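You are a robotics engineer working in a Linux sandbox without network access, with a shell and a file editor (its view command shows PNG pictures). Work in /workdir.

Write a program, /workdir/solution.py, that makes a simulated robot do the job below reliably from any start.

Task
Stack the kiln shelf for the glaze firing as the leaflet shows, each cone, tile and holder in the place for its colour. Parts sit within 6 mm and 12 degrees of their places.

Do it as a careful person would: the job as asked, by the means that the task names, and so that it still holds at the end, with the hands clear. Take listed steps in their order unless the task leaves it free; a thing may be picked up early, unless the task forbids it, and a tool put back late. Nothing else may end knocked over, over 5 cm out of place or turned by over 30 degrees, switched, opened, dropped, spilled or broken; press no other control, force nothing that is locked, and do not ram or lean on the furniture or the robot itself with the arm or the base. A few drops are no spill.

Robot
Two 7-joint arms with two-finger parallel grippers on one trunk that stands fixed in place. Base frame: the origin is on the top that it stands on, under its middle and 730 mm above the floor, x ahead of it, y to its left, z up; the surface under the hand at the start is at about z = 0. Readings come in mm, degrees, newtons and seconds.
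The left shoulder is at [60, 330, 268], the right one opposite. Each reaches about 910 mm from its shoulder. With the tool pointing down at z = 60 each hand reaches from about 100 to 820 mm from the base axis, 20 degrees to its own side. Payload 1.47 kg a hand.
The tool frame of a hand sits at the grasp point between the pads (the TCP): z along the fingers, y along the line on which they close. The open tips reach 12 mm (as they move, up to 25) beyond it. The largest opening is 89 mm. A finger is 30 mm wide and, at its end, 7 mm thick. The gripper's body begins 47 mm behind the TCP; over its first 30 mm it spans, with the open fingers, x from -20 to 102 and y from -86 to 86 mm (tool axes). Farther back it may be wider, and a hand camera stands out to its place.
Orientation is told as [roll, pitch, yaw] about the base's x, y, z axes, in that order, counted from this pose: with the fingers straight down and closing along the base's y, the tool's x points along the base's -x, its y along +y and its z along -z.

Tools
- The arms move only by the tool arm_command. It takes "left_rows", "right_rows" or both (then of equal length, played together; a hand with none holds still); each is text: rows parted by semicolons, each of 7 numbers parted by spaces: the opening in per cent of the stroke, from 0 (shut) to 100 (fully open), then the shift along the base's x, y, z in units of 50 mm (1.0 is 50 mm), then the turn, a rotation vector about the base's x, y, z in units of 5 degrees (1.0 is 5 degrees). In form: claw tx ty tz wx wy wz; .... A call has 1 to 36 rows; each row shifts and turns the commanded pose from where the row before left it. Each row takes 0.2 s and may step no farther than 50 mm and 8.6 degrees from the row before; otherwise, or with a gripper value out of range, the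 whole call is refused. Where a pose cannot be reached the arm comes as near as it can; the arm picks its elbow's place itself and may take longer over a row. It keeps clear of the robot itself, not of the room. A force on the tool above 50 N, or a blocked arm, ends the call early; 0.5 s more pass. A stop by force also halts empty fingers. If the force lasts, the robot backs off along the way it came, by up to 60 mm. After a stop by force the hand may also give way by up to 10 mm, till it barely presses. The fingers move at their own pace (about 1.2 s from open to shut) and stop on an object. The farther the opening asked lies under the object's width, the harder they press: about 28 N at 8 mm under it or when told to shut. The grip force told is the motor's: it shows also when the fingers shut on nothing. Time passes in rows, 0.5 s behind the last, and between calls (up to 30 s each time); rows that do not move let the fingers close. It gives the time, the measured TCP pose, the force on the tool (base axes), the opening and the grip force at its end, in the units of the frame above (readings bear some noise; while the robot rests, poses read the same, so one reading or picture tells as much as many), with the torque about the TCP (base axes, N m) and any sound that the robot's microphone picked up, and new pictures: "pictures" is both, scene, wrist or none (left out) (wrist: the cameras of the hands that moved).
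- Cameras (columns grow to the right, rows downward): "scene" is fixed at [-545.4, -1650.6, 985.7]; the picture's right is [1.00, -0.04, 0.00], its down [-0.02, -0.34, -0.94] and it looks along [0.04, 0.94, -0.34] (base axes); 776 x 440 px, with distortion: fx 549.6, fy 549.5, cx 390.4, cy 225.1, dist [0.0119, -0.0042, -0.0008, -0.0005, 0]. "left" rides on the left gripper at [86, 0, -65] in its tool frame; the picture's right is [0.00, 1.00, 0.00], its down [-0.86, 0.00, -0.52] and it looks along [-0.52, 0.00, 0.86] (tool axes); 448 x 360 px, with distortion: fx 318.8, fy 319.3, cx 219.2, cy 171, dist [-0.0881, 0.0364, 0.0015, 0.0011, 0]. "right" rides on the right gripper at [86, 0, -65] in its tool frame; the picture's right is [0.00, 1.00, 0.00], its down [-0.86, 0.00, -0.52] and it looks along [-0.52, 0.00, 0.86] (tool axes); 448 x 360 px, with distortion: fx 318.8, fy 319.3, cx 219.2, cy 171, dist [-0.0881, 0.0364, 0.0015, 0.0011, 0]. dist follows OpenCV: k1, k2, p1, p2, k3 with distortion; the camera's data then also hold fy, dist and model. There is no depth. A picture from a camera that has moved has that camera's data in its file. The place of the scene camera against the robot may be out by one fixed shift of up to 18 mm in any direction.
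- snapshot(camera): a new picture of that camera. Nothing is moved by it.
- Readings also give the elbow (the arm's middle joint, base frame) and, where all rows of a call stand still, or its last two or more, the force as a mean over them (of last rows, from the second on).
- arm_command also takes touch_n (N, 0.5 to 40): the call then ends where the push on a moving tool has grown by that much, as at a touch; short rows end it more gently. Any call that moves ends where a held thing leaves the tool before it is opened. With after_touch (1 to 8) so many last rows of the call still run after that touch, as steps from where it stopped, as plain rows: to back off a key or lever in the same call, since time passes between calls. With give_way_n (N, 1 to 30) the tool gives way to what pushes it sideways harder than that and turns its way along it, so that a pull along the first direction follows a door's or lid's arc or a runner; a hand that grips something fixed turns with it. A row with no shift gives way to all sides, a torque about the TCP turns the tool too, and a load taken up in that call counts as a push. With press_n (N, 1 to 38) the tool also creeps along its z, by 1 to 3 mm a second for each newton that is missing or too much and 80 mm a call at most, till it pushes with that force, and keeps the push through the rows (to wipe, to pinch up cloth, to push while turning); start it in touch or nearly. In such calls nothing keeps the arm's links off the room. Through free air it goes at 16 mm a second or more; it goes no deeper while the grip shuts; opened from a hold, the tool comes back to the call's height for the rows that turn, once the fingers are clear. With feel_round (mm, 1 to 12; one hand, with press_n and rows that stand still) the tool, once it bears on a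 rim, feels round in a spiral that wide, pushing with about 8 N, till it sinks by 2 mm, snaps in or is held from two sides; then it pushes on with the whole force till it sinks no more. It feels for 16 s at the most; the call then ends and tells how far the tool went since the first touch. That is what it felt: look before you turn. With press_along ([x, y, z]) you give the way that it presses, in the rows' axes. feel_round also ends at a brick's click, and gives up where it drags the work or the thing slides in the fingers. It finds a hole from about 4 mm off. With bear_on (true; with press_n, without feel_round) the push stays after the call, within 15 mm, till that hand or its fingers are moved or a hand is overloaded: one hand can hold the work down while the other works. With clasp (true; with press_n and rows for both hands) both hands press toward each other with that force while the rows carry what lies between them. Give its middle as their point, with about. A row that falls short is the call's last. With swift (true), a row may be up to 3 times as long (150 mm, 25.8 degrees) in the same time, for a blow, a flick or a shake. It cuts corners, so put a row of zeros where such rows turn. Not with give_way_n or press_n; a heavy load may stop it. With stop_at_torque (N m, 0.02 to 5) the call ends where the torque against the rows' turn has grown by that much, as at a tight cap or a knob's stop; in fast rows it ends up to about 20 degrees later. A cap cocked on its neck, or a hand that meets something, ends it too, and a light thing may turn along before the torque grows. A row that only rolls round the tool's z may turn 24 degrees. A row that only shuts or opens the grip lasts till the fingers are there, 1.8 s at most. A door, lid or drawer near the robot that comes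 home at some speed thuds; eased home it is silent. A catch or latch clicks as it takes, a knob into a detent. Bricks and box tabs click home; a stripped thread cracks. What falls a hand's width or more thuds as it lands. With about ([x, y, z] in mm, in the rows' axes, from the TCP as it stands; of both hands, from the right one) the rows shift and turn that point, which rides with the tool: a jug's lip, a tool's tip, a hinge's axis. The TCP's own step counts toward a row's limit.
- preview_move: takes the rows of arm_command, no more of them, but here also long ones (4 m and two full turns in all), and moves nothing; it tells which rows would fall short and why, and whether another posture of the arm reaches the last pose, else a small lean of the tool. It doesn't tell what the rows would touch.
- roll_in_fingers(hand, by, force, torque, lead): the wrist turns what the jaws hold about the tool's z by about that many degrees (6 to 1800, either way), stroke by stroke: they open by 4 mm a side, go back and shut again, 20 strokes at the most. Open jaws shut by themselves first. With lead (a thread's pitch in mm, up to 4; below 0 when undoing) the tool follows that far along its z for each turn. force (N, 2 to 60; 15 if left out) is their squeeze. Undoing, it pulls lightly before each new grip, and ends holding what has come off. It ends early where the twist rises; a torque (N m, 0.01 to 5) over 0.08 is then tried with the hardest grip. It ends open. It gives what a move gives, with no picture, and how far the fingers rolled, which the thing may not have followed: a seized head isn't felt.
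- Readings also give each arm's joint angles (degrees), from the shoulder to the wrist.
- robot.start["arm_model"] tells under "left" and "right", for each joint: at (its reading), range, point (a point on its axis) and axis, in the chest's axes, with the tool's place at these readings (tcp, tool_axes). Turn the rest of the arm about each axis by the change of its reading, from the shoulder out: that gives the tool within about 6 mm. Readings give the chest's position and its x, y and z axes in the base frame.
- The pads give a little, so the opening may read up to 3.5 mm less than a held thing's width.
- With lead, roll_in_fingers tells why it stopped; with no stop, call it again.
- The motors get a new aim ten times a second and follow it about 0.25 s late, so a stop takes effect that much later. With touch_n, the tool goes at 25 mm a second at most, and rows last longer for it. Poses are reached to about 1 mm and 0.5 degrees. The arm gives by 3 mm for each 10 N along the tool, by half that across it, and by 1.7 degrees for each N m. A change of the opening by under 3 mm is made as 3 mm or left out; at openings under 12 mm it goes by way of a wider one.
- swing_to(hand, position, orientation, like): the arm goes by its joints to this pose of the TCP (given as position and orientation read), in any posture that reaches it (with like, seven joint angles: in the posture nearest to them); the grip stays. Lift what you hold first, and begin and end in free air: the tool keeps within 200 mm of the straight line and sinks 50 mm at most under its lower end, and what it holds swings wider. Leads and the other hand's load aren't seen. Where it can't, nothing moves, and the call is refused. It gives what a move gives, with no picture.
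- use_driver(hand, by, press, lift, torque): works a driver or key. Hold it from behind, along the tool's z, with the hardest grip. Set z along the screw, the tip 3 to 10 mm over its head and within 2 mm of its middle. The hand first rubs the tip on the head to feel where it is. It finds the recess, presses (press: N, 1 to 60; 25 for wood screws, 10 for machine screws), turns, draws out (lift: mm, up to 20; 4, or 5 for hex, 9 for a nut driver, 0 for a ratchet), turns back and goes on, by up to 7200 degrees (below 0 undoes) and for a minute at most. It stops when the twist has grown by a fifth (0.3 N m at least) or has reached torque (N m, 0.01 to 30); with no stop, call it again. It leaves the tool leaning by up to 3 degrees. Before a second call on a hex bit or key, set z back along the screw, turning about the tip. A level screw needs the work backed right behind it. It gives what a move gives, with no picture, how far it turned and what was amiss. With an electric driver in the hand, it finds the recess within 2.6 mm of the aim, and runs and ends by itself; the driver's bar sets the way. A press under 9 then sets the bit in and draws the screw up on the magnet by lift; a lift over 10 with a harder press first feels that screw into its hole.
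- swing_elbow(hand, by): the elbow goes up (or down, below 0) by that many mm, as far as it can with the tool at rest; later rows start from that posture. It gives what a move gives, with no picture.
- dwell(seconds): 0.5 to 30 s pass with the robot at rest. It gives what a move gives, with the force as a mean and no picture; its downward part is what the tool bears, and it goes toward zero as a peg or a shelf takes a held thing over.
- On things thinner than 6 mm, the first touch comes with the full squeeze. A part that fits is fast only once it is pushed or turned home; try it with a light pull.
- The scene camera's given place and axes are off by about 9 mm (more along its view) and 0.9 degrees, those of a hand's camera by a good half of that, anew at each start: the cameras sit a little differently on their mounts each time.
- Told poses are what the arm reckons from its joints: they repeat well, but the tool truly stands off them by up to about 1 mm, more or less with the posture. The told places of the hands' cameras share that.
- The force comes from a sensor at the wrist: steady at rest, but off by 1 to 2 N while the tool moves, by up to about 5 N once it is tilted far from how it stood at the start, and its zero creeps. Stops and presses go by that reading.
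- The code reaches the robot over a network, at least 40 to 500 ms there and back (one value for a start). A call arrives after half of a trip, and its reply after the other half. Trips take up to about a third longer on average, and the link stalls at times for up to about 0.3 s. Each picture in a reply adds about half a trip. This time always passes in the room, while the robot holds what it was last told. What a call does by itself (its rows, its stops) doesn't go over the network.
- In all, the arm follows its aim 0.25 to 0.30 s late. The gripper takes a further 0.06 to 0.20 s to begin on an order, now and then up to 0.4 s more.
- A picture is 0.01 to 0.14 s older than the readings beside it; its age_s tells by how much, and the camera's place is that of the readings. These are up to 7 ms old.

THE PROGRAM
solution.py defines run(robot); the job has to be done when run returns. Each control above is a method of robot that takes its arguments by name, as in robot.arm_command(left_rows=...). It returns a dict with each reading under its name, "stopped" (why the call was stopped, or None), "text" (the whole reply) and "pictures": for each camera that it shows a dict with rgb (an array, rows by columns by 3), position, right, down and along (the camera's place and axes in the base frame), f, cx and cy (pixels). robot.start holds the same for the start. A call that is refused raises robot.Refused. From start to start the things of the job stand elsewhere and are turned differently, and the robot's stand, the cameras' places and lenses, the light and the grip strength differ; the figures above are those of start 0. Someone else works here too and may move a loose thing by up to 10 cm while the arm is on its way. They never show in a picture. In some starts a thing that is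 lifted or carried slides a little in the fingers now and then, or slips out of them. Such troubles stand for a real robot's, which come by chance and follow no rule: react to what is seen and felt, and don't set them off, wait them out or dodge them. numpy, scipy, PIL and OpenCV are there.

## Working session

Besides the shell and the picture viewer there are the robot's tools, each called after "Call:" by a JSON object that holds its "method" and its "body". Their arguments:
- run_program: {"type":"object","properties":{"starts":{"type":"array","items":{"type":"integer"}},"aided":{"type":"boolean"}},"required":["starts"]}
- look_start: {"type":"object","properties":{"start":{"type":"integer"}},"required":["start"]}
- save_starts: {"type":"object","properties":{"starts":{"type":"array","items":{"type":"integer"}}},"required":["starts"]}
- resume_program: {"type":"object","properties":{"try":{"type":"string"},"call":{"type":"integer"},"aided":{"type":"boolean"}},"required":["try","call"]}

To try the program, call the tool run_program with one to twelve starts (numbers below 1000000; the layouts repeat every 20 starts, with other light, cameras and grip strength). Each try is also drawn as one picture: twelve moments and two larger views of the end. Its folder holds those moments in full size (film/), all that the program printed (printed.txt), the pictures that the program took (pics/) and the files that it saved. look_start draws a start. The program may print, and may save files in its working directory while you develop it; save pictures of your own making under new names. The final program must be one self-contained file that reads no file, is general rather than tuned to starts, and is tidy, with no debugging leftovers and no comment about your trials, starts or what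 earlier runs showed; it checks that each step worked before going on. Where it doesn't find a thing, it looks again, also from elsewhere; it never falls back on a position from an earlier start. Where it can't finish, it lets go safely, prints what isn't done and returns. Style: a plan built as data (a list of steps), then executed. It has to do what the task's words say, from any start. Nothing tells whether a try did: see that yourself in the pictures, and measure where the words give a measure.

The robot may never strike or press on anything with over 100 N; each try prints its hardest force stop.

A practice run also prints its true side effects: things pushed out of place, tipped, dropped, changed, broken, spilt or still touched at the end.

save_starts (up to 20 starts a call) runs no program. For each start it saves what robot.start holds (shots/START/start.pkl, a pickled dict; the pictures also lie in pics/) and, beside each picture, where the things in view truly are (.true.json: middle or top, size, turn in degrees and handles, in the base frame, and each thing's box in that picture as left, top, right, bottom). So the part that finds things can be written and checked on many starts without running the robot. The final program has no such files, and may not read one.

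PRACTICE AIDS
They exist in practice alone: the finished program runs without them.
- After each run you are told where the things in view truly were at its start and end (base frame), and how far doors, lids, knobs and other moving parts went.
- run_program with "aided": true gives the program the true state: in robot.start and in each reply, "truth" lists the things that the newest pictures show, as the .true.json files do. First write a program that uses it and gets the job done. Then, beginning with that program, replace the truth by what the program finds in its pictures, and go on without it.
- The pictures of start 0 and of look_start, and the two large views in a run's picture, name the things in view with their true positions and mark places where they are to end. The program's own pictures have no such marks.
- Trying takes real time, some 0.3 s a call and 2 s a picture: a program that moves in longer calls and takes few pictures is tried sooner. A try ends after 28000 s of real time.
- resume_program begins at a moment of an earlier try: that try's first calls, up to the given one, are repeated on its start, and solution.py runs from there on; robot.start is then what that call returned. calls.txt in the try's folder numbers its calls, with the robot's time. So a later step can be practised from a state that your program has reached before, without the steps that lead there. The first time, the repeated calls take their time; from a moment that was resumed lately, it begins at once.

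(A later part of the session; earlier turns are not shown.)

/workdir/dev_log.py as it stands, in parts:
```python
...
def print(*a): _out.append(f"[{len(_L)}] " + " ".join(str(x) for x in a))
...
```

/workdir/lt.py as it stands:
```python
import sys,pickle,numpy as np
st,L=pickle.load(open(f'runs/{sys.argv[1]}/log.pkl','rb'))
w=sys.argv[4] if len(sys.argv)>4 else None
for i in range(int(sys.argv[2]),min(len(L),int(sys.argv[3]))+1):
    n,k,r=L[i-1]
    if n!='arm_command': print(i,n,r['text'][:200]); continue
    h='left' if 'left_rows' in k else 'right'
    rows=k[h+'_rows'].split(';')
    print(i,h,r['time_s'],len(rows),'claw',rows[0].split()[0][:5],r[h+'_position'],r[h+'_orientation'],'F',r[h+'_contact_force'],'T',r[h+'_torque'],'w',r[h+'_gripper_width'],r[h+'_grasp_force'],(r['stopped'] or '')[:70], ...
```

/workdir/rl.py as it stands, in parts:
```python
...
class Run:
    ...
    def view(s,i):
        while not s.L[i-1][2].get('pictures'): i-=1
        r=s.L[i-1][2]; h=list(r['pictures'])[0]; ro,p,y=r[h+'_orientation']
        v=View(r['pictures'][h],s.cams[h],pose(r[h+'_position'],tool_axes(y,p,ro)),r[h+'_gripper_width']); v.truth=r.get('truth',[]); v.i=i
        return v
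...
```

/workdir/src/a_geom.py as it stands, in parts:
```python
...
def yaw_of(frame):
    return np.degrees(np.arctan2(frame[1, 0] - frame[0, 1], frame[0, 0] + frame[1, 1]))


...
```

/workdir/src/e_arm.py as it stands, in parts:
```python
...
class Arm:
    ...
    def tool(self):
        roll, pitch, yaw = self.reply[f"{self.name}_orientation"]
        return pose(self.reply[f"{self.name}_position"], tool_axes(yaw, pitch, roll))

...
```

```bash
cd /workdir && cat runs/015_start1/dev.txt; echo; cat runs/015_start3/dev.txt
```

```text
[19] search blue holder (np.float64(0.73), [427.0, -135.0, 32.0], 0, 0) 
[19] search green holder (np.float64(0.84), [460.0, -230.0, 32.0], 13, 0) 
[19] search setter (np.float64(0.62), [202.0, 1.0, 21.0], 9, 0) 
[19] search bat (np.float64(0.55), [466.0, 242.0, 17.0], 0, 0) 
[19] search prop (np.float64(0.85), [340.0, 307.0, 39.0], -16, 0) 
[19] search prop (np.float64(0.55), [339.0, 169.0, 39.0], 26, 0) 
[19] search blue tile (np.float64(0.75), [317.0, -214.0, 42.0], 0, 0) 
[19] search green tile (np.float64(0.67), [317.0, -144.0, 42.0], 0, 0) 
[19] search pink cone (np.float64(0.72), [237.0, -180.0, 45.0], 1, 0) 
[19] search yellow cone (np.float64(0.74), [237.0, -239.0, 45.0], 0, 0) 
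[19] search white cone (np.float64(0.68), [237.0, -120.0, 45.0], 0, 0) 
[22] GRIP prop left w 56 yaw 116 90 lean 0 0 to [412. -54.  24.] open 76.0 76.0 cost 1.2 cpu 25
[23]   confirm prop True 0.69 err [-0.7  0.6 -0.5] 0.0 tilt 0/0
[29]   load 0.87 w 56.0 [-0.8  0.1  1.4] 0.0 err [-0.   0.8 -0.4] 0.2 tilt 0/0
[30]   load 0.88 w 56.0 [-0.6  0.7  1.5] 0.0 err [-0.5  0.4 -0.7] 0.4 tilt 0/0
[31]   load 0.88 w 56.0 [-0.9  0.6  1.5] 0.2 err [-0.3  1.3 -0.9] 0.4 tilt 0/0
[32]   load 0.82 w 56.0 [-0.8  0.8  1.8] 0.4 err [-0.4  0.7 -0.6] 0.4 tilt 0/0
[32]   let go [0. 0. 0.]
[36]   confirm prop True 0.8 err [-0.4  0.5 -0.6] 0.1 tilt 0/0
[39] GRIP prop left w 56 yaw -106 -90 lean 0 0 to [412. 106.  24.] open 76.0 76.0 cost 0.4 cpu 27
[40]   confirm prop True 0.73 err [-0.2  1.  -0.5] 0.1 tilt 0/0
[46]   load 0.79 w 56.0 [ 0.1 -0.1  0.2] -0.3 err [-0.3  0.2 -0.3] -0.2 tilt 0/0
[47]   load 0.8 w 56.0 [ 0.4 -0.5  0.3] -0.3 err [-0.5  1.  -0.8] -0.4 tilt 0/0
[48]   load 0.77 w 56.0 [ 0.7 -0.2  0.4] -0.3 err [ 0.2  0.8 -0.5] 0.0 tilt 0/0
[49]   load 0.7 w 56.0 [0.6 0.  0.4] 0.1 err [ 0.5  0.9 -0.6] 0.0 tilt 1/0
[49]   let go [0. 0. 0.]
[53]   confirm prop True 0.81 err [ 0.1  0.6 -0.6] -0.1 tilt 0/0
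[55] GRIP blue holder right w 60 yaw -90 -90 lean 0 0 to [412.  26.  24.] open 80.0 80.0 cost 0.8 cpu 28
[56]   confirm blue holder True 0.72 err [-1.  -0.3  0.2] -0.2 tilt 0/0
[62]   load 0.7 w 59.2 [-0.1 -0.5 -0.3] 0.4 err [-1.3 -0.7 -0.1] -0.2 tilt 0/0
[63]   load 0.75 w 59.2 [ 1.3 -0.5 -0.2] 2.7 err [-1.9  0.8 -1. ] 0.3 tilt 3/0
[64]   load 0.74 w 59.2 [ 1.3 -0.6 -0.1] 3.0 err [-1.3  0.3 -0.7] 0.3 tilt 0/3
[65]   load 0.76 w 59.2 [ 0.6 -0.3  0.4] 3.0 err [-1.1 -0.4 -0.8] 0.3 tilt 1/3
[65]   let go [0. 0. 0.]
[69]   confirm blue holder True 0.79 err [-1.6  0.4  0.2] 0.5 tilt 0/0
[72] GRIP bat left w 58 yaw -90 90 lean 0 0 to [412.  26.  79.] open 78.0 78.0 cost 1.4 cpu 30
[73]   confirm bat False 0.24 err [ -2.1   1.6 -10. ] -0.2 tilt 0/0
[73] Trouble: the bat is not where it was
[82] search bat None 
[104] search bat None 
[104] Trouble: the bat is not to be seen
[113] search bat (np.float64(0.61), [461.0, 241.0, 19.0], 0, 13) err [-2.4  0.5 -8. ] 0.0 tilt 13/0
[115] GRIP bat left w 58 yaw 90 90 lean 13 0 to [412.  26.  79.] open 78.0 78.0 cost 7.3 cpu 40
[116]   confirm bat True 0.69 err [-2.1  0.8 -8. ] 0.1 tilt 13/0
[122]   load 0.98 w 58.8 [-6.3 -1.  -5. ] 0.2 err [-0.1  6.4 -2.4] 0.2 tilt 13/0
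[123]   load 0.93 w 58.8 [-6.3 -0.8 -5.1] 0.1 err [ 0.5  6.7 -2.4] -0.2 tilt 0/13
[124]   load 0.94 w 58.8 [-6.3 -0.9 -5.2] 0.1 err [ 0.8  6.8 -1.8] -0.2 tilt 0/13
[125]   load 0.95 w 58.8 [-6.3 -0.9 -5.2] 0.1 err [ 0.9  6.9 -2.6] -0.2 tilt 0/13
[126]   load 0.94 w 58.8 [-6.3 -1.  -5.3] 0.0 err [ 1.4  6.8 -1.9] -0.2 tilt 0/13
[127]   load 0.38 w 58.8 [-7.6 -0.5 -1.4] 3.2 err [ 0.2  7.1 -5.8] 0.0 tilt 3/13
[128]   load 0.96 w 58.8 [-0.4 -1.  -5.5] -0.1 err [ 1.   1.2 -1.7] -0.2 tilt 0/13
[129]   load 0.96 w 58.8 [-0.5 -1.2 -5.5] -0.1 err [ 1.3  1.2 -2.3] 0.3 tilt 0/13
[130]   load 0.32 w 58.8 [-1.9 -0.8 -0.9] 3.6 err [ 0.8  1.2 -6.9] 0.5 tilt 4/13
[131]   load 0.94 w 58.8 [-0.7 -0.7 -5.4] 0.1 err [ 0.9  1.3 -2.5] 0.3 tilt 0/13
[132]   load 0.33 w 58.8 [-2.1 -0.4 -0.6] 3.7 err [ 0.1  1.7 -6.9] 0.3 tilt 4/13
[132]   let go [0. 0. 0.]
[136]   confirm bat True 0.7 err [-0.5  1.   0.1] -0.1 tilt 0/0
[139] GRIP green holder right w 60 yaw -77 -90 lean 0 0 to [412.  26.  89.] open 80.0 80.0 cost 0.9 cpu 42
[140]   confirm green holder True 0.76 err [-0.4 -0.   0.1] 0.2 tilt 0/0
[146]   load 0.75 w 59.6 [ 0.5  0.1 -0.9] 0.7 err [-0.3  0.4 -0.3] 0.2 tilt 1/0
[147]   load 0.75 w 59.6 [ 0.8  0.  -0.8] 2.1 err [-0.7  0.5 -0.8] 0.1 tilt 2/0
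[148]   load 0.68 w 59.6 [ 0.1 -0.1 -0.9] 1.0 err [-1.6 -0.1  0.2] 0.2 tilt 1/2
[149]   load 0.68 w 59.6 [ 0.4  0.  -0.9] 1.9 err [-1.2 -0.3 -0.4] 0.1 tilt 1/1
[150]   load 0.74 w 59.6 [-0.4 -0.1 -0.7] 1.1 err [-1.4 -0.4 -0.7] 0.1 tilt 0/1
[150]   let go [0. 0. 0.]
[154]   confirm green holder True 0.79 err [-2.4  1.   0.3] 0.2 tilt 0/0
[157] GRIP setter right w 45 yaw -81 -90 lean 0 0 to [297.  26.  24.] open 65.0 65.0 cost 0.7 cpu 44
[158]   confirm setter True 0.87 err [-1.4  0.4  0. ] 0.4 tilt 0/0
[164]   load 0.94 w 45.2 [ 1.  -0.2  0.2] -0.0 err [-1.6  0.7 -0. ] 0.1 tilt 0/0
[165]   load 0.96 w 45.2 [1.3 0.  0.3] -0.1 err [-1.7  1.   0.1] -0.1 tilt 0/0
[166]   load 0.95 w 45.2 [0.7 0.  0.2] -0.1 err [-1.3  0.1 -0.4] -0.1 tilt 0/0
[167]   load 0.97 w 45.2 [ 1.  -0.1  0.2] -0.1 err [-1.1  0.9  0.3] -0.1 tilt 0/0
[168]   load 0.95 w 45.2 [ 0.8 -0.4  0.6] -0.1 err [-1.5  0.7  0.1] -0.1 tilt 0/0
[168]   let go [0. 0. 0.]
[172]   confirm setter True 0.83 err [-1.3  0.9  0.1] -0.1 tilt 0/0
[174] GRIP yellow cone right w 15 yaw -90 -90 lean 0 0 to [297.  63.  33.] open 35.0 35.0 cost 5.9 cpu 46
[175]   confirm yellow cone True 0.9 err [-1.   0.4  0. ] -1.1 tilt 0/0
[181]   load 0.61 w 15.3 [ 0.3 -0.  -0.7] -0.1 err [-0.6  0.2 -0.1] 0.6 tilt 0/0
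[182]   load 0.26 w 15.3 [ 0.2 -0.1 -0.7] 0.2 err [-0.9 -0.   0.5] 0.6 tilt 1/0
[183]   load 0.03 w 15.3 [ 0.4  0.  -0.7] 0.1 err [-1.8  0.1 -0.2] 0.6 tilt 0/0
[185]   load 0.03 w 15.3 [ 0.   0.1 -0.7] 0.3 err [-1.  -0.1  0.5] 0.6 tilt 1/0
[186]   load 0.02 w 15.3 [ 0.1  0.2 -0.7] 0.2 err [-1.1 -0.   0.1] 0.1 tilt 0/1
[187]   load 0.02 w 15.3 [ 0.2  0.2 -0.7] 0.1 err [-1.1 -0.1  0.1] 0.1 tilt 0/1
[188]   load 0.04 w 15.3 [ 0.2  0.2 -0.7] 0.2 err [-1.1 -0.1  0.1] 0.1 tilt 0/1
[191]   load 0.04 w 15.3 [ 0.2  0.1 -0.7] 0.1 err [-1.   0.4  0.2] 0.1 tilt 0/1
[192]   load 0.02 w 15.3 [ 0.1  0.3 -0.7] 0.2 err [-1.2 -0.4  0. ] 0.6 tilt 0/1
[193]   let go [-0.5 -1.4 -0.2]
[197]   confirm yellow cone True 0.77 err [-1.4  0.2  0.4] -0.9 tilt 0/0
[200] GRIP pink cone right w 15 yaw -92 -90 lean 0 0 to [296.  94.  33.] open 35.0 35.0 cost 1.9 cpu 48
[201]   confirm pink cone True 0.85 err [-1.   0.4  0. ] -0.8 tilt 0/0
[207]   load 0.11 w 15.3 [-1.2 -0.1  0.6] -0.2 err [-1.1 -0.1 -0.5] 0.1 tilt 0/0
[208]   load 0.03 w 15.3 [-1.  -0.2  0.6] -0.1 err [-1.9 -0.2 -0.4] 0.1 tilt 0/0
[209]   load 0.01 w 15.3 [-1.  -0.1  0.6] -0.2 err [-1.1  0.2 -0.5] 0.1 tilt 0/0
[210]   load 0.01 w 15.3 [-0.9 -0.2  0.6] -0.3 err [-1.2  0.3 -0.4] 0.6 tilt 0/0
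[211]   load 0.01 w 15.3 [-0.8 -0.2  0.6] -0.4 err [-1.2  0.3 -0.5] 0.6 tilt 0/0
[214]   load 0.0 w 15.3 [-0.5 -0.   0.6] -0.4 err [-1.   0.8  0. ] 0.6 tilt 0/0
[215]   load 0.01 w 15.3 [-0.3 -0.1  0.6] -0.3 err [-1.5  1.3 -0.5] 0.6 tilt 0/0
[217]   load 0.0 w 15.3 [-0.2 -0.   0.6] -0.2 err [-0.8  1.3  0.2] 0.6 tilt 0/0
[218]   load 0.0 w 15.3 [-0.2  0.2  0.6] -0.3 err [-1.7  0.4  0. ] 0.8 tilt 0/0
[220]   load 0.0 w 15.3 [-0.2  0.3  0.6] -0.5 err [-0.6  0.8  0.2] 0.8 tilt 0/0
[221]   load 0.0 w 15.3 [-0.   0.3  0.6] -0.4 err [-1.5  1.5 -0.1] 0.8 tilt 0/0
[223]   load 0.01 w 14.8 [0.1 0.1 0.6] -0.6 err [-0.9  0.6 -0.1] -0.2 tilt 0/0
[224]   load 0.0 w 14.8 [0.3 0.  0.6] -0.5 err [-0.9  1.1 -0.5] 0.3 tilt 0/1
[225]   load 0.0 w 14.8 [ 0.6 -0.1  0.6] -0.5 err [-1.   1.3 -0.5] 0.3 tilt 0/1
[226]   load 0.0 w 14.8 [0.7 0.  0.6] -0.5 err [-1.3  2.  -0.4] 0.3 tilt 0/1
[228]   load 0.01 w 14.8 [ 0.9 -0.1  0.6] -0.6 err [-1.3  2.   0. ] 0.3 tilt 0/1
[229]   load 0.0 w 14.8 [ 0.8 -0.2  0.6] -0.6 err [-1.4  2.  -0.4] 0.3 tilt 0/0
[230]   load 0.0 w 14.8 [ 0.8 -0.2  0.6] -0.7 err [-1.4  2.1 -0.4] 0.3 tilt 0/0
[231]   load 0.0 w 14.8 [ 1.  -0.1  0.6] -0.6 err [-1.4  2.3 -0.4] 0.3 tilt 0/0
[234]   load 0.0 w 14.8 [ 1.1 -0.2  0.6] -0.5 err [-1.3  2.8  0.2] 0.3 tilt 0/0
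[235]   load 0.0 w 14.8 [ 1.1 -0.3  0.6] -0.6 err [-1.2  2.4  0.2] 0.3 tilt 0/0
[236]   load 0.0 w 14.8 [ 1.3 -0.1  0.6] -0.5 err [-1.2  2.2  0.1] 0.3 tilt 0/0
[237]   load 0.0 w 14.8 [ 1.5 -0.1  0.6] -0.5 err [-1.1  2.3  0.1] 0.3 tilt 0/0
[240]   load 0.0 w 14.8 [ 1.6 -0.   0.6] -0.4 err [-1.7  3.   0.3] 0.3 tilt 0/0
[241]   load 0.0 w 14.8 [ 1.7 -0.   0.6] -0.4 err [-1.5  2.6 -0.1] 0.3 tilt 0/0
[242]   load 0.0 w 14.8 [1.9 0.1 0.6] -0.4 err [-1.4  2.8 -0.1] 0.3 tilt 0/0
[243]   load 0.0 w 14.8 [2.  0.2 0.6] -0.4 err [-0.8  3.  -0.2] 0.3 tilt 0/0
[245]   load 0.0 w 14.8 [ 2.1 -0.1  0.6] -0.3 err [-0.7  3.2  0.1] 0.3 tilt 0/0
[246]   load 0.0 w 14.8 [ 2.2 -0.   0.6] -0.3 err [-1.2  3.5 -0.1] -0.2 tilt 0/0
[248]   load 0.0 w 14.8 [2.3 0.  0.6] -0.3 err [-1.1  3.9  0.3] -0.2 tilt 0/0
[249]   load 0.0 w 14.8 [2.5 0.2 0.6] -0.2 err [-1.8  3.4  0.2] -0.2 tilt 0/0
[250]   load 0.0 w 14.8 [2.6 0.1 0.6] -0.0 err [-1.8  3.6  0.2] -0.2 tilt 0/0
[251]   load 0.0 w 14.8 [2.7 0.  0.6] 0.1 err [-1.8  3.8  0.2] -0.2 tilt 0/0
[253]   load 0.0 w 14.8 [ 2.8 -0.   0.6] 0.2 err [-1.8  3.9  0.4] -0.2 tilt 0/0
[254]   load 0.0 w 14.8 [ 2.8 -0.   0.6] 0.3 err [-1.1  3.8 -0.3] 0.3 tilt 0/1
[256]   load 0.0 w 14.8 [ 2.8 -0.2  0.6] 0.3 err [-1.1  3.8  0.2] 0.4 tilt 0/1
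[257]   load 0.0 w 14.8 [ 2.9 -0.2  0.6] 0.3 err [-1.2  3.5 -0.4] -0.2 tilt 0/1
[259]   load 0.0 w 14.8 [ 2.9 -0.   0.6] 0.4 err [-1.3  3.8  0.2] -0.2 tilt 0/1
[260]   load 0.0 w 14.8 [ 2.9 -0.3  0.6] 0.4 err [-1.   3.6  0.2] -0.1 tilt 0/1
[261]   load 0.0 w 14.8 [ 3.  -0.3  0.6] 0.4 err [-1.7  4.5  0.1] -0.2 tilt 0/1
[262]   load 0.0 w 14.8 [ 3.1 -0.3  0.6] 0.4 err [-1.7  4.6  0.1] -0.2 tilt 0/1
[265] Trouble: the pink cone does not go into its socket
[268]   load 0.0 w 14.8 [ 3.2 -0.2  0.6] 0.4 err [-2.1  4.6 -0.5] -0.2 tilt 0/1
[269]   load 0.0 w 14.8 [ 3.1 -0.4  0.6] 0.5 err [-1.8  4.8 -0.1] -0.2 tilt 0/1
[270]   load 0.0 w 14.8 [ 3.1 -0.3  0.8] 0.5 err [-1.8  4.2  0. ] -0.2 tilt 0/1
[270]   let go [0. 0. 0.]
[272] Traceback (most recent call last):
  File "solution.py", line 1800, in run
    try: _run(_Proxy(robot))
         ~~~~^^^^^^^^^^^^^^^
  File "solution.py", line 1703, in run
    if take_turn(worker):
       ~~~~~~~~~^^^^^^^^
  File "solution.py", line 1689, in take_turn
    worker.free_hands()
    ~~~~~~~~~~~~~~~~~^^
  File "solution.py", line 1612, in free_hands
    self.put_away(arm)
    ~~~~~~~~~~~~~^^^^^
  File "solution.py", line 1596, in put_away
    for place in itertools.islice(free, 4):
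                 ~~~~~~~~~~~~~~~~^^^^^^^^^
  File "solution.py", line 1595, in <genexpr>
    if relief.room(apply(place.pose @ inverse(arm.load_at), hand_cloud(arm.grip.leaving))) > -1)
                                                                       ^^^^^^^^^^^^^^^^
AttributeError: 'NoneType' object has no attribute 'leaving'

[272] cpu 57 calls 272 troubles 3

[19] search blue holder (np.float64(0.65), [378.0, -186.0, 32.0], 0, 0) 
[19] search green holder (np.float64(0.7), [475.0, -87.0, 30.0], -175, 20) 
[19] search setter (np.float64(0.77), [143.0, 189.0, 21.0], -44, 0) 
[19] search bat (np.float64(0.5), [416.0, 193.0, 17.0], 0, 0) 
[19] search prop (np.float64(0.83), [288.0, 274.0, 39.0], 158, 0) 
[19] search prop (np.float64(0.86), [300.0, 174.0, 39.0], 131, 0) 
[19] search blue tile (np.float64(0.73), [267.0, -265.0, 42.0], 0, 0) 
[19] search green tile (np.float64(0.54), [268.0, -195.0, 42.0], 180, 0) 
[19] search pink cone (np.float64(0.79), [188.0, -230.0, 45.0], -1, 0) 
[19] search yellow cone (np.float64(0.8), [188.0, -290.0, 45.0], 0, 0) 
[19] search white cone (np.float64(0.75), [188.0, -169.0, 45.0], -1, 0) 
[22] GRIP prop left w 56 yaw 41 90 lean 0 0 to [ 363. -104.   24.] open 76.0 76.0 cost 1.4 cpu 23
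[23]   confirm prop True 0.74 err [-1.6  0.7 -0.5] 0.1 tilt 0/0
[29]   load 0.78 w 56.0 [-0.5  1.   0.3] 0.2 err [-1.7  1.6  0.2] 0.2 tilt 0/0
[30]   load 0.8 w 56.0 [-1.6  0.7  0.3] 0.4 err [-0.7  1.8 -0.5] -0.2 tilt 0/0
[31]   load 0.78 w 56.0 [-1.6  0.8  0.4] 0.5 err [-0.5  1.9 -0.5] -0.2 tilt 0/0
[32]   load 0.78 w 56.0 [-1.4  0.7  0.2] 0.6 err [-0.6  1.9 -0.6] -0.2 tilt 0/0
[32]   let go [0. 0. 0.]
[36]   confirm prop True 0.79 err [-0.4  1.9 -0.6] -0.4 tilt 0/0
[39] GRIP prop left w 56 yaw 68 90 lean 0 0 to [363.  56.  24.] open 76.0 76.0 cost 0.4 cpu 25
[40]   confirm prop True 0.74 err [-1.7  0.2 -0.5] 0.4 tilt 0/0
[46]   load 0.72 w 56.0 [-0.6  0.8 -0.3] 0.1 err [-1.3  0.8  0.4] 0.5 tilt 0/0
[47]   load 0.78 w 56.0 [-0.9  0.4 -0.2] 0.0 err [-0.3  1.5 -0.6] 0.3 tilt 0/0
[48]   load 0.74 w 56.0 [-0.7  0.4 -0.1] -0.1 err [-0.9  1.  -0.6] 0.3 tilt 0/0
[49]   load 0.74 w 56.0 [-0.7  0.8 -0.3] 0.3 err [-0.9  1.7 -0.6] 0.3 tilt 0/0
[49]   let go [0. 0. 0.]
[53]   confirm prop True 0.79 err [-0.8  1.3 -0.6] 0.2 tilt 0/0
[53]   review bat True 0.41 err [ -1.3   2.6 -10. ] -0.1 tilt 0/0
[56] GRIP blue holder right w 60 yaw -90 -90 lean 0 0 to [363. -24.  24.] open 80.0 80.0 cost 0.4 cpu 26
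[57]   confirm blue holder True 0.76 err [-0.2 -1.4  0.1] -0.6 tilt 0/0
[63]   load 0.62 w 59.2 [-0.3 -0.2  0. ] 0.5 err [-0.6 -2.3 -0.6] -0.3 tilt 1/0
[64]   load 0.86 w 59.2 [ 0.8 -0.3  0.2] -2.0 err [ 0.3 -1.7 -0. ] 0.1 tilt 2/0
[65]   load 0.88 w 59.2 [ 1.  -0.3  0.3] -2.8 err [-0.  -1.2 -0.2] 0.2 tilt 1/2
[66]   load 0.72 w 59.2 [-1.6 -0.6  0.8] 1.1 err [-0.2 -3.2 -1. ] 0.1 tilt 3/2
[67]   load 0.9 w 59.2 [ 0.2 -0.5  0.9] -0.0 err [-0.3 -1.6 -1.7] 0.2 tilt 2/2
[68]   load 0.71 w 59.2 [-0.5 -0.4  0.8] 1.7 err [ 0.3 -2.3 -1.2] 0.1 tilt 2/0
[69]   load 0.72 w 59.2 [-5.4 -0.8 -3.4] 6.6 err [-0.1 -7.1  2.9] 0.0 tilt 5/2
[70]   load 0.0 w 59.2 [-4.9 -0.8  2.1] 6.6 err [ 0.2 -7.2 -2.9] 0.1 tilt 1/6
[70]   let go [0. 0. 0.]
[74]   confirm blue holder True 0.8 err [-0.  -0.3  0.1] 0.1 tilt 0/0
[77] GRIP bat left w 58 yaw -90 90 lean 0 0 to [363. -24.  79.] open 78.0 78.0 cost 1.4 cpu 28
[78]   confirm bat False 0.26 err [ -0.9   0.2 -10. ] -0.4 tilt 0/0
[78] Trouble: the bat is not where it was
[87] search bat (np.float64(0.47), [414.0, 191.0, 20.0], 2, 4) err [ 0.9  0.9 -6.8] 1.6 tilt 4/0
[89] GRIP bat left w 58 yaw 92 90 lean -4 0 to [363. -24.  79.] open 78.0 78.0 cost 1.6 cpu 31
[90]   confirm bat True 0.7 err [-0.5  0.1 -6.8] 0.7 tilt 4/0
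[96]   load 0.9 w 58.0 [ 4.3  0.9 -6. ] 4.5 err [-1.4 -5.4 -2. ] 0.4 tilt 0/0
[97]   load 0.91 w 58.0 [ 4.1  0.8 -6. ] 4.9 err [-1.  -6.3 -0.8] -0.1 tilt 5/5
[98]   load 0.92 w 58.0 [ 4.1  0.7 -6.1] 4.8 err [-1.  -6.  -1.7] -0.1 tilt 0/1
[99]   load 0.93 w 58.0 [ 4.1  0.8 -6.1] 4.7 err [-1.  -6.1 -1.6] -0.1 tilt 0/0
[100]   load 0.94 w 58.0 [ 4.1  0.7 -6.1] 4.6 err [-0.8 -6.3 -1.1] -0.1 tilt 0/0
[101]   load 0.79 w 58.0 [ 4.2  0.6 -7.3] 3.9 err [-1.3 -6.3 -0.2] -0.1 tilt 1/0
[101]   let go [0. 0. 0.]
[105]   confirm bat True 0.45 err [-1.  -5.5 -0.2] -0.2 tilt 0/0
[108] GRIP green holder right w 60 yaw 96 -90 lean -20 0 to [363. -24.  89.] open 80.0 80.0 cost 3.9 cpu 32
[109]   confirm green holder True 0.74 err [-0.2 -0.3  0.3] 0.8 tilt 20/20
[115]   load 0.9 w 59.2 [-2.   0.5  3.1] 4.6 err [-0.9  1.7 -2. ] 1.8 tilt 20/20
[117]   load 0.88 w 59.2 [-0.6 -0.1  3.1] 4.6 err [ 1.2 -2.  -2.7] 0.1 tilt 5/1
[118]   load 0.84 w 59.2 [-0.7  0.1  1.6] -0.8 err [ 0.8 -3.1 -0.2] 0.0 tilt 5/5
[119]   load 0.76 w 59.2 [-0.3 -0.3  1.6] 0.0 err [ 0.3 -1.7 -0.7] 0.0 tilt 1/1
[120]   load 0.77 w 59.2 [0.3 0.2 1.3] 0.1 err [ 0.5 -2.  -1. ] 0.0 tilt 1/0
[121]   load 0.72 w 59.2 [ 0.3 -0.   1.4] -0.9 err [ 0.4 -1.6 -0.5] 0.1 tilt 0/0
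[122]   load 0.77 w 59.2 [-0.2  0.1  1.4] -0.9 err [ 0.7 -1.7 -0.9] 0.1 tilt 0/0
[122]   let go [0. 0. 0.]
[126]   confirm green holder True 0.77 err [ 0.5 -0.5  0.1] -0.7 tilt 0/0
[129] GRIP green holder left w 60 yaw 89 90 lean 0 0 to [361. 166.  12.] open 80.0 80.0 cost 0.4 cpu 35
[130]   confirm green holder True 0.78 err [-1.2  1.3  0.1] -1.0 tilt 0/0
[136]   load 0.63 w 59.6 [-0.1  0.6  0.1] 0.3 err [-0.4  1.9 -0.7] -0.1 tilt 0/0
[137]   load 0.64 w 59.6 [0.2 1.  0.1] -0.6 err [-1.6  1.5 -0.5] -0.3 tilt 1/0
[138]   load 0.61 w 59.6 [-4.5  1.4  8.6] 9.2 err [-1.5  3.8 -9. ] -0.3 tilt 9/5
[139]   load 0.6 w 59.6 [-4.1  1.5  8.6] 11.1 err [-2.2  3.4 -9. ] -0.3 tilt 11/5
[139] Trouble: the green holder has slid too far in the fingers
[142]   load 0.62 w 59.6 [-3.9  1.5  8.6] 12.6 err [-1.7  3.9 -8.3] 0.0 tilt 1/6
[143]   load 0.54 w 59.6 [-3.   1.1  8.4] 16.8 err [-1.8  3.8 -7.7] 0.1 tilt 4/7
[144]   load 0.6 w 59.6 [-2.2  0.8  8.1] 18.1 err [-1.4  3.3 -6.6] 0.2 tilt 1/12
[145]   load 0.62 w 59.6 [-2.1  0.8  8.1] 18.3 err [-1.6  3.5 -7. ] 0.1 tilt 0/13
[146]   load 0.63 w 59.6 [-1.9  0.8  6.5] 17.3 err [-1.5  2.7 -6. ] 0.1 tilt 1/12
[146]   let go [0. 0. 0.]
[148] Traceback (most recent call last):
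  File "solution.py", line 1800, in run
    try: _run(_Proxy(robot))
         ~~~~^^^^^^^^^^^^^^^
  File "solution.py", line 1703, in run
    if take_turn(worker):
       ~~~~~~~~~^^^^^^^^
  File "solution.py", line 1689, in take_turn
    worker.free_hands()
    ~~~~~~~~~~~~~~~~~^^
  File "solution.py", line 1612, in free_hands
    self.put_away(arm)
    ~~~~~~~~~~~~~^^^^^
  File "solution.py", line 1596, in put_away
    for place in itertools.islice(free, 4):
                 ~~~~~~~~~~~~~~~~^^^^^^^^^
  File "solution.py", line 1595, in <genexpr>
    if relief.room(apply(place.pose @ inverse(arm.load_at), hand_cloud(arm.grip.leaving))) > -1)
                                                                       ^^^^^^^^^^^^^^^^
AttributeError: 'NoneType' object has no attribute 'leaving'

[148] cpu 37 calls 148 troubles 2
```

```bash
cd /workdir && python rl.py 015_start1 3 1.2 181 182 183 207 209 211 && python lt.py 015_start1 200 224 pink
```

```text
200 preview_move every row is in reach
201 right 553.8 13 claw 100.0 [236.5, -170.5, 133.6] [-0.2, 0.3, -91.8] F [0.2, -0.3, 0.0] T [0.03, 0.02, 0.01] w 88.3 0.1  [([238.0, -180.0, 45.0], -90.0, 0)]
202 right 555.9 1 claw 39.37 [236.7, -170.7, 133.7] [-0.2, 0.4, -91.9] F [0.2, -0.4, -0.1] T [0.06, 0.02, 0.01] w 35.1 0.0  []
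203 right 556.9 1 claw 39.37 [237.3, -179.0, 126.7] [-0.2, 0.4, -90.8] F [0.2, -0.2, -0.3] T [0.04, 0.02, 0.02] w 35.1 0.1  []
204 right 561.2 17 claw 39.37 [237.1, -178.9, 49.2] [-0.2, 0.4, -90.9] F [0.1, -0.3, -0.3] T [0.05, 0.01, 0.02] w 35.1 0.0  [([238.0, -180.0, 45.0], -90.0, 0)]
205 preview_move every row is in reach
206 right 563.5 1 claw 7.874 [237.1, -178.9, 49.2] [-0.2, 0.4, -90.9] F [0.2, -0.3, -0.1] T [0.06, 0.02, 0.01] w 15.3 18.3  []
207 right 565.4 5 claw 7.874 [237.1, -178.9, 68.7] [-0.1, 0.4, -90.9] F [0.4, -0.3, -0.6] T [0.05, 0.05, 0.0] w 15.3 18.4  [([238.0, -180.0, 65.0], -91.0, 0)]
208 right 573.0 32 claw 7.874 [296.3, 93.8, 99.8] [0.1, 0.2, -89.9] F [0.2, -0.4, -0.2] T [0.06, 0.02, 0.01] w 15.3 18.4  [([298.0, 93.0, 96.0], -90.0, 0)]
209 right 575.6 7 claw 7.874 [297.0, 95.2, 83.7] [0.1, 0.2, -89.9] F [0.1, -0.2, -0.3] T [0.03, 0.0, 0.01] w 15.3 19.2  [([298.0, 94.0, 80.0], -90.0, 0)]
210 right 577.3 2 claw 7.874 [297.0, 95.2, 83.8] [0.1, 0.2, -90.4] F [0.1, -0.4, -0.3] T [0.05, 0.01, 0.01] w 15.3 18.7  [([298.0, 94.0, 80.0], -91.0, 0)]
211 right 578.9 2 claw 7.874 [297.0, 95.2, 83.7] [0.1, 0.2, -90.4] F [0.3, -0.1, -0.2] T [0.01, 0.04, 0.01] w 15.3 18.6  [([298.0, 94.0, 80.0], -91.0, 0)]
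212 right 580.5 2 claw 7.874 [297.0, 95.1, 83.7] [-0.2, 0.7, -90.4] F [0.2, -0.2, -0.2] T [0.03, 0.02, 0.01] w 15.3 18.4  [([298.0, 94.0, 80.0], -91.0, 0)]
213 right 582.9 21 claw 7.874 [297.3, 95.2, 78.9] [-0.2, 0.7, -90.4] F [0.0, -0.4, 0.2] T [0.05, -0.02, 0.02] w 15.3 19.2 stopped in row 7 (right hand): the force on the tool changed by as muc [([299.0, 94.0, 75.0], -91.0, 0)]
214 right 584.5 3 claw 7.874 [297.1, 95.3, 83.2] [-0.2, 0.7, -90.4] F [0.2, -0.2, -0.5] T [0.03, 0.01, 0.02] w 15.3 18.4  [([298.0, 94.0, 79.0], -91.0, 0)]
215 right 586.1 2 claw 7.874 [294.6, 94.6, 83.7] [0.1, 0.2, -90.4] F [0.2, -0.4, -0.4] T [0.07, 0.0, 0.0] w 15.3 18.6  [([296.0, 93.0, 80.0], -91.0, 0)]
216 right 588.7 21 claw 7.874 [294.9, 94.0, 78.1] [0.1, 0.2, -90.4] F [0.4, -0.2, -0.3] T [0.03, 0.0, 0.0] w 15.3 18.6 stopped in row 7 (right hand): the force on the tool changed by as muc [([296.0, 93.0, 74.0], -91.0, 0)]
217 right 590.4 3 claw 7.874 [294.2, 94.5, 82.4] [0.1, 0.2, -90.4] F [0.1, -0.3, -0.4] T [0.05, 0.01, 0.01] w 15.3 18.8  [([295.0, 93.0, 78.0], -91.0, 0)]
218 right 592.0 2 claw 7.874 [295.1, 92.6, 84.2] [0.1, 0.2, -89.2] F [0.1, -0.2, -0.5] T [0.04, 0.01, 0.01] w 15.3 18.8  [([297.0, 92.0, 80.0], -90.0, 0)]
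219 right 594.7 21 claw 7.874 [294.9, 92.8, 78.0] [0.1, 0.2, -89.2] F [0.3, -0.3, -0.4] T [0.04, 0.03, 0.01] w 15.3 19.0 stopped in row 8 (right hand): the force on the tool changed by as muc [([296.0, 92.0, 74.0], -90.0, 0)]
220 right 596.4 3 claw 7.874 [295.1, 93.0, 82.4] [0.1, 0.2, -89.2] F [0.3, -0.1, -0.5] T [0.02, 0.03, 0.0] w 15.3 18.6  [([296.0, 92.0, 78.0], -90.0, 0)]
221 right 598.0 2 claw 7.874 [295.2, 94.5, 83.1] [0.1, 0.2, -89.2] F [0.1, -0.2, -0.3] T [0.03, -0.01, 0.0] w 15.3 18.8  [([297.0, 93.0, 79.0], -90.0, 0)]
222 right 600.7 21 claw 7.874 [295.5, 94.6, 78.3] [0.1, 0.2, -89.2] F [0.3, -0.4, -0.4] T [0.03, 0.02, 0.0] w 14.8 18.7 stopped in row 8 (right hand): the force on the tool changed by as muc [([297.0, 93.0, 74.0], -90.0, 0)]
223 right 602.3 3 claw 7.874 [295.0, 94.5, 83.1] [-0.2, 0.6, -89.2] F [0.3, -0.2, 0.0] T [0.03, 0.03, 0.01] w 14.8 18.4  [([296.0, 94.0, 79.0], -89.0, 0)]
224 right 603.9 2 claw 7.874 [296.1, 92.7, 82.7] [0.2, 0.9, -89.7] F [0.1, -0.1, -0.3] T [0.02, 0.01, 0.01] w 14.8 19.0  [([297.0, 92.0, 79.0], -90.0, 1)]
```

View /workdir/pics/a.png

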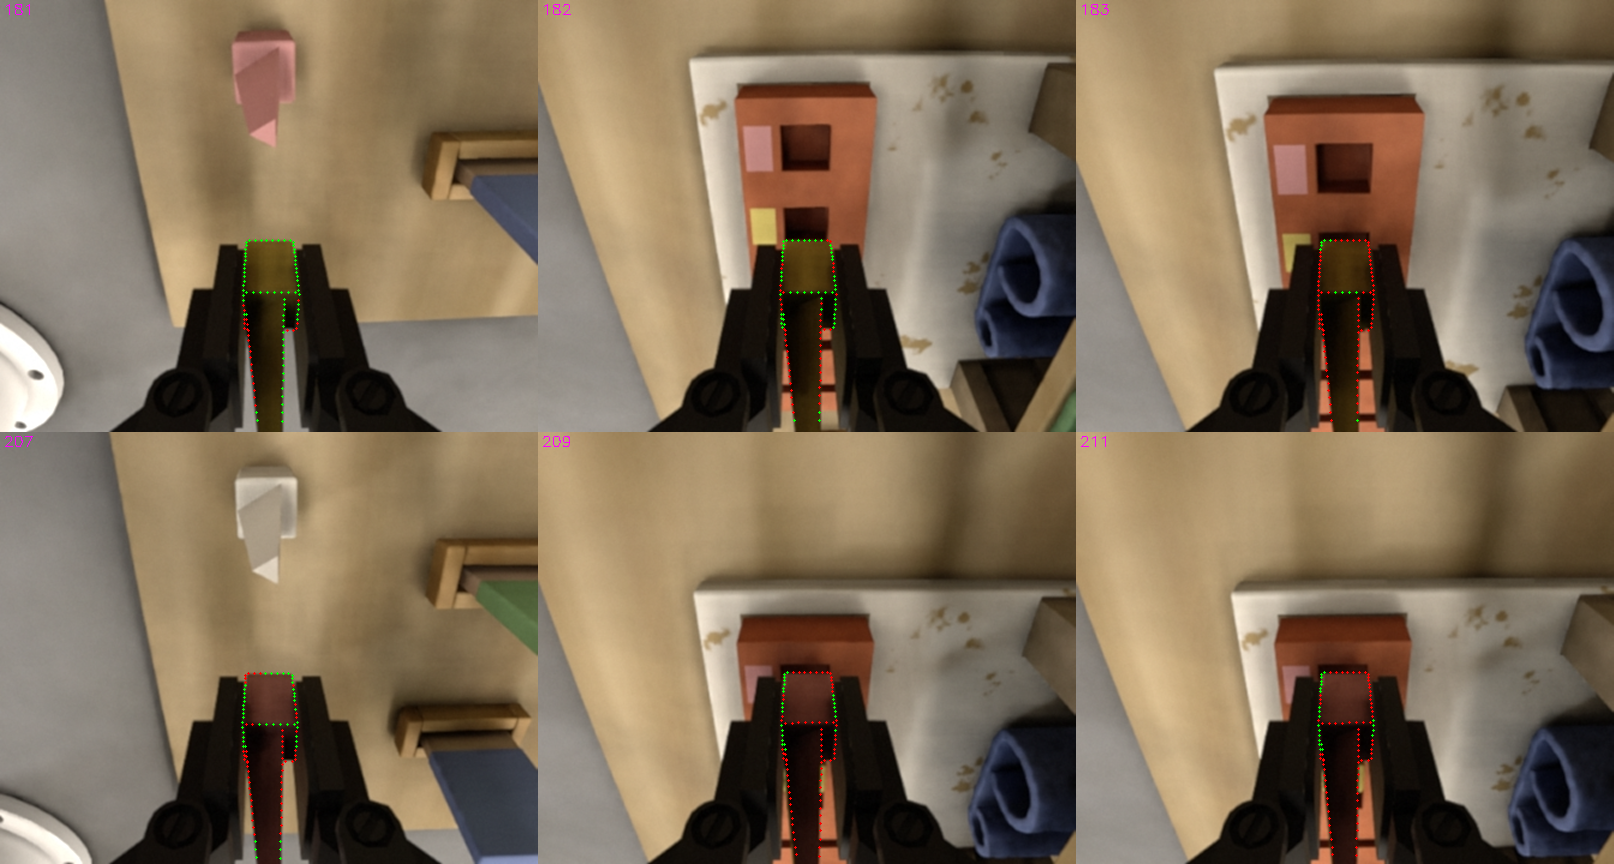

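```bash
cd /workdir && python - <<'E'
from rl import *
R=Run('015_start1')
for i in [172,182,183,185,186,188,190,191,192,193,196,197,208,209,210,213,216,219,222,227,233,239]:
    v=R.view(i); t=[t for t in v.truth if 'setter' in t['name']]
    c=[t['centre'] for t in v.truth if 'cone' in t['name']]
    print(i,v.i,[(x['centre'],x['yaw']) for x in t],c, v.tool[:3,3], R.L[v.i-1][2]['stopped'] is not None)
print([(j,p[:3,3],yaw_of(p)) for j,n,p in R.E if n=='setter'][-4:])
E
python lt.py 015_start1 182 195 yellow
```

```text
172 172 [([298.0, 25.0, 33.0], -90.0)] [[238.0, -180.0, 45.0], [238.0, -240.0, 45.0], [238.0, -120.0, 45.0]] [314.8  25.  177.1] False
182 182 [([298.0, 25.0, 33.0], -90.0)] [[298.0, 63.0, 94.0]] [297.2  62.7  97.4] False
183 183 [([298.0, 25.0, 33.0], -90.0)] [[299.0, 63.0, 79.0]] [297.2  62.6  81.7] False
185 185 [([298.0, 25.0, 33.0], -90.0)] [[299.0, 63.0, 78.0]] [297.9  62.8  81.4] False
186 186 [([298.0, 25.0, 33.0], -90.0)] [[297.0, 64.0, 79.0]] [295.7  63.9  82. ] False
188 188 [([298.0, 25.0, 33.0], -90.0)] [[297.0, 64.0, 79.0]] [295.7  63.8  82. ] False
190 190 [([298.0, 25.0, 33.0], -90.0)] [[297.0, 63.0, 75.0]] [295.9  63.3  78. ] True
191 191 [([298.0, 25.0, 33.0], -90.0)] [[297.0, 63.0, 79.0]] [295.9  63.2  82.1] False
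192 192 [([298.0, 25.0, 33.0], -90.0)] [[298.0, 62.0, 79.0]] [296.5  61.5  81.9] False
193 193 [([298.0, 25.0, 33.0], -90.0)] [[297.0, 62.0, 66.0]] [296.1  61.6  69.1] True
196 196 [([298.0, 25.0, 33.0], -90.0)] [[238.0, -180.0, 45.0], [297.0, 62.0, 66.0], [238.0, -120.0, 45.0]] [297.4  81.  211.4] False
197 197 [([298.0, 25.0, 33.0], -90.0)] [[238.0, -180.0, 45.0], [297.0, 62.0, 66.0], [238.0, -120.0, 45.0]] [315.5  63.4 210.7] False
208 208 [([298.0, 25.0, 33.0], -90.0)] [[298.0, 93.0, 96.0], [297.0, 62.0, 66.0]] [296.3  93.8  99.8] False
209 209 [([298.0, 25.0, 33.0], -90.0)] [[298.0, 94.0, 80.0], [297.0, 62.0, 66.0]] [297.   95.2  83.7] False
210 210 [([298.0, 25.0, 33.0], -90.0)] [[298.0, 94.0, 80.0], [297.0, 62.0, 66.0]] [297.   95.2  83.8] False
213 213 [([298.0, 25.0, 33.0], -90.0)] [[299.0, 94.0, 75.0], [297.0, 62.0, 66.0]] [297.3  95.2  78.9] True
216 216 [([297.0, 25.0, 33.0], -90.0)] [[296.0, 93.0, 74.0], [297.0, 62.0, 66.0]] [294.9  94.   78.1] True
219 219 [([297.0, 24.0, 33.0], -90.0)] [[296.0, 92.0, 74.0], [297.0, 61.0, 66.0]] [294.9  92.8  78. ] True
222 222 [([297.0, 24.0, 33.0], -90.0)] [[297.0, 93.0, 74.0], [297.0, 61.0, 66.0]] [295.5  94.6  78.3] True
227 227 [([297.0, 24.0, 33.0], -90.0)] [[298.0, 91.0, 74.0], [297.0, 61.0, 66.0]] [296.7  92.2  78.7] True
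233 233 [([297.0, 24.0, 33.0], -90.0)] [[295.0, 90.0, 75.0], [297.0, 61.0, 66.0]] [294.1  90.8  79.1] True
239 239 [([297.0, 24.0, 33.0], -89.0)] [[296.0, 91.0, 74.0], [296.0, 61.0, 66.0]] [294.6  92.4  78.4] True
[(167, array([296.94,  25.87,  28.3 ]), np.float64(-0.11945319800930441)), (168, array([296.53,  25.65,  24.13]), np.float64(-0.1048519404534583)), (172, array([296.66,  25.93,  24.13]), np.float64(-0.06910801243368273)), (197, array([296.26,  25.72,  24.39]), np.float64(0.10997943085636805))]
182 right 509.3 31 claw 7.874 [297.2, 62.7, 97.4] [0.0, 0.3, -90.4] F [0.4, -0.2, -0.1] T [0.05, 0.05, 0.0] w 15.3 18.1  [([298.0, 63.0, 94.0], -91.0, 0)]
183 right 511.9 7 claw 7.874 [297.2, 62.6, 81.7] [0.0, 0.3, -90.4] F [0.4, -0.1, -0.2] T [0.02, 0.05, 0.02] w 15.3 18.5  [([299.0, 63.0, 79.0], -91.0, 0)]
184 right 514.5 21 claw 7.874 [297.9, 62.7, 77.0] [0.0, 0.3, -90.4] F [0.1, -0.3, 0.3] T [0.05, 0.01, 0.01] w 15.3 18.7 stopped in row 7 (right hand): the force on the tool changed by as muc [([299.0, 63.0, 74.0], -91.0, 0)]
185 right 516.1 3 claw 7.874 [297.9, 62.8, 81.4] [0.0, 0.3, -90.4] F [0.2, -0.3, -0.3] T [0.05, 0.02, 0.01] w 15.3 18.8  [([299.0, 63.0, 78.0], -91.0, 0)]
186 right 517.7 2 claw 7.874 [295.7, 63.9, 82.0] [-0.1, -0.4, -89.9] F [0.2, -0.3, -0.3] T [0.05, 0.02, 0.0] w 15.3 18.4  [([297.0, 64.0, 79.0], -90.0, 1)]
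187 right 519.4 2 claw 7.874 [295.7, 63.8, 82.0] [-0.1, -0.4, -89.9] F [0.1, -0.2, -0.4] T [0.04, 0.0, -0.01] w 15.3 18.8  [([297.0, 64.0, 79.0], -90.0, 1)]
188 right 521.0 2 claw 7.874 [295.7, 63.8, 82.0] [-0.1, -0.4, -89.9] F [0.3, -0.2, -0.3] T [0.04, 0.03, 0.0] w 15.3 18.4  [([297.0, 64.0, 79.0], -90.0, 1)]
189 right 522.6 2 claw 7.874 [295.7, 63.8, 82.0] [-0.1, -0.4, -89.9] F [0.3, -0.3, -0.4] T [0.05, 0.03, 0.0] w 15.3 18.3  [([297.0, 64.0, 79.0], -90.0, 1)]
190 right 524.9 21 claw 7.874 [295.9, 63.3, 78.0] [-0.1, -0.4, -89.9] F [0.7, -0.2, 0.2] T [0.03, 0.0, 0.0] w 15.3 18.4 stopped in row 6 (right hand): the force on the tool changed by as muc [([297.0, 63.0, 75.0], -90.0, 1)]
191 right 526.5 3 claw 7.874 [295.9, 63.2, 82.1] [-0.1, -0.4, -89.9] F [0.3, -0.4, -0.3] T [0.06, 0.03, 0.0] w 15.3 18.2  [([297.0, 63.0, 79.0], -90.0, 1)]
192 right 528.1 2 claw 7.874 [296.5, 61.5, 81.9] [0.3, -0.1, -90.4] F [0.2, -0.2, -0.3] T [0.03, 0.03, 0.02] w 15.3 18.5  [([298.0, 62.0, 79.0], -91.0, 1)]
193 right 532.2 21 claw 7.874 [296.1, 61.6, 69.1] [0.3, -0.1, -90.4] F [0.1, -0.2, 0.2] T [0.06, -0.01, 0.0] w 15.3 18.5 stopped in row 14 (right hand): the force on the tool changed by as mu [([297.0, 62.0, 66.0], -91.0, 0)]
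194 right 533.8 1 claw 39.37 [296.1, 61.6, 69.0] [0.3, -0.1, -90.4] F [0.2, -0.2, -0.1] T [0.04, 0.01, -0.01] w 35.1 0.0  []
195 right 535.7 5 claw 39.37 [295.6, 61.5, 126.8] [0.3, -0.1, -90.4] F [0.2, -0.2, -0.1] T [0.03, 0.01, 0.0] w 35.1 0.0  []
```

```bash
cd /workdir && sed -n 205,216p runs/015_start1/calls.txt | cut -c1-200; cat > solution.py <<'E'
def run(robot):
    r=robot.arm_command(right_rows="7.874 0 0 0 0 0 0;7.874 0 0 0 0 0 0", press_n=6, feel_round=4, pictures="wrist")
    print(r['text'][:900])
    print([(t['name'],t['centre'],t['yaw'],t['tilt']) for t in r['truth'] if 'setter' in t['name'] or 'pink' in t['name']])
E
```

```text
205 561.9 s preview_move
206 563.5 s arm_command
207 565.4 s arm_command
208 573.0 s arm_command
209 575.6 s arm_command
210 577.3 s arm_command
211 578.9 s arm_command
212 580.5 s arm_command
213 582.9 s arm_command
214 584.5 s arm_command
215 586.1 s arm_command
216 588.7 s arm_command
```

Call:
{"method": "resume_program", "body": {"try": "015_start1", "call": 213, "aided": true}}

```text
start 1: the program ran to its end; ended at 587 s after 1 calls; force stops 0; side effects: load cone pink is still touched; picture: runs/016_start1/film.png
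truly, at the start (base frame, mm): kiln prop middle [340.0, 168.0, 40.0], turned -64.0 degrees; kiln prop middle [341.0, 307.0, 40.0], turned -106.0 degrees; narrow kiln bat middle [463.0, 240.0, 27.0], turned -90.0 degrees; test setter middle [204.0, 1.0, 21.0], turned -81.0 degrees; pale blue glaze tile middle [318.0, -215.0, 42.0], turned -90.0 degrees; unfired blue phone holder middle [428.0, -136.0, 32.0], turned -90.0 degrees; pale green glaze tile middle [318.0, -145.0, 42.0], turned -90.0 degrees; unfired green phone holder middle [461.0, -231.0, 32.0], turned -77.0 degrees; marked kiln shelf middle [353.0, 25.0, 18.0], turned -90.0 degrees; kiln load ware board middle [353.0, 25.0, 11.0], turned -90.0 degrees; glaze load leaflet middle [628.0, 295.0, 133.0], turned -90.0 degrees
truly, at the end (base frame, mm): kiln prop middle [412.0, -55.0, 52.0], turned -90.0 degrees; kiln prop middle [412.0, 105.0, 52.0], turned -90.0 degrees; narrow kiln bat middle [411.0, 24.0, 84.0], turned -90.0 degrees; test setter middle [298.0, 25.0, 33.0], turned -90.0 degrees; pink witness cone middle [298.0, 93.0, 66.0], turned -90.0 degrees; yellow witness cone middle [297.0, 61.0, 66.0], turned -91.0 degrees; pale blue glaze tile middle [318.0, -215.0, 42.0], turned -90.0 degrees; unfired blue phone holder middle [413.0, 24.0, 44.0], turned -90.0 degrees; pale green glaze tile middle [318.0, -145.0, 42.0], turned -90.0 degrees; marked kiln shelf middle [353.0, 25.0, 18.0], turned -90.0 degrees; kiln load ware board middle [353.0, 25.0, 11.0], turned -90.0 degrees; glaze load leaflet middle [628.0, 295.0, 133.0], turned -90.0 degrees
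time_s: 586.4
left_position: [300.5, 449.8, 329.6]
left_orientation: [-0.1, 0.0, 150.0]
left_contact_force: [-0.8, 0.1, -0.3]
left_mean force: [-0.78, 0.01, -0.32]
left_torque: [-0.01, -0.14, 0.0]
left_gripper_width: 88.8
left_grasp_force: 0.2
left_joint angles: [-24.6, -41.4, -1.2, 135.3, -0.9, 86.0, -55.4]
left_elbow: [-81.0, 267.1, 522.1]
right_position: [296.8, 94.1, 70.1]
right_orientation: [0.1, 0.7, -89.9]
right_contact_force: [0.3, -0.5, 0.4]
right_mean force: [-0.07, -1.51, 3.95]
right_torque: [0.05, 0.01, 0.01]
right_gripper_width: 14.8
right_grasp_force: 18.2
right_joint angles: [13.8, 24.1, 48.2, 124.0, -26.6, 41.9, -10.5]
right_elbow: [198.1, -255.8, 520.9]
right joints allow a turn about the tool's z of: [200.0, -190.0]
the right tool went since the first touch: [-0.3, -0.7, -8.2]
chest position: [0.0, 0.0, 267.8]
chest axes: [[1.0, 0.0, 0.0], [0.0, 1.0, 0.0], [0.0, 0.0, 1.
[('test setter', [298.0, 25.0, 33.0], -90.0, 0), ('pink witness cone', [298.0, 93.0, 66.0], -90.0, 0)]
```

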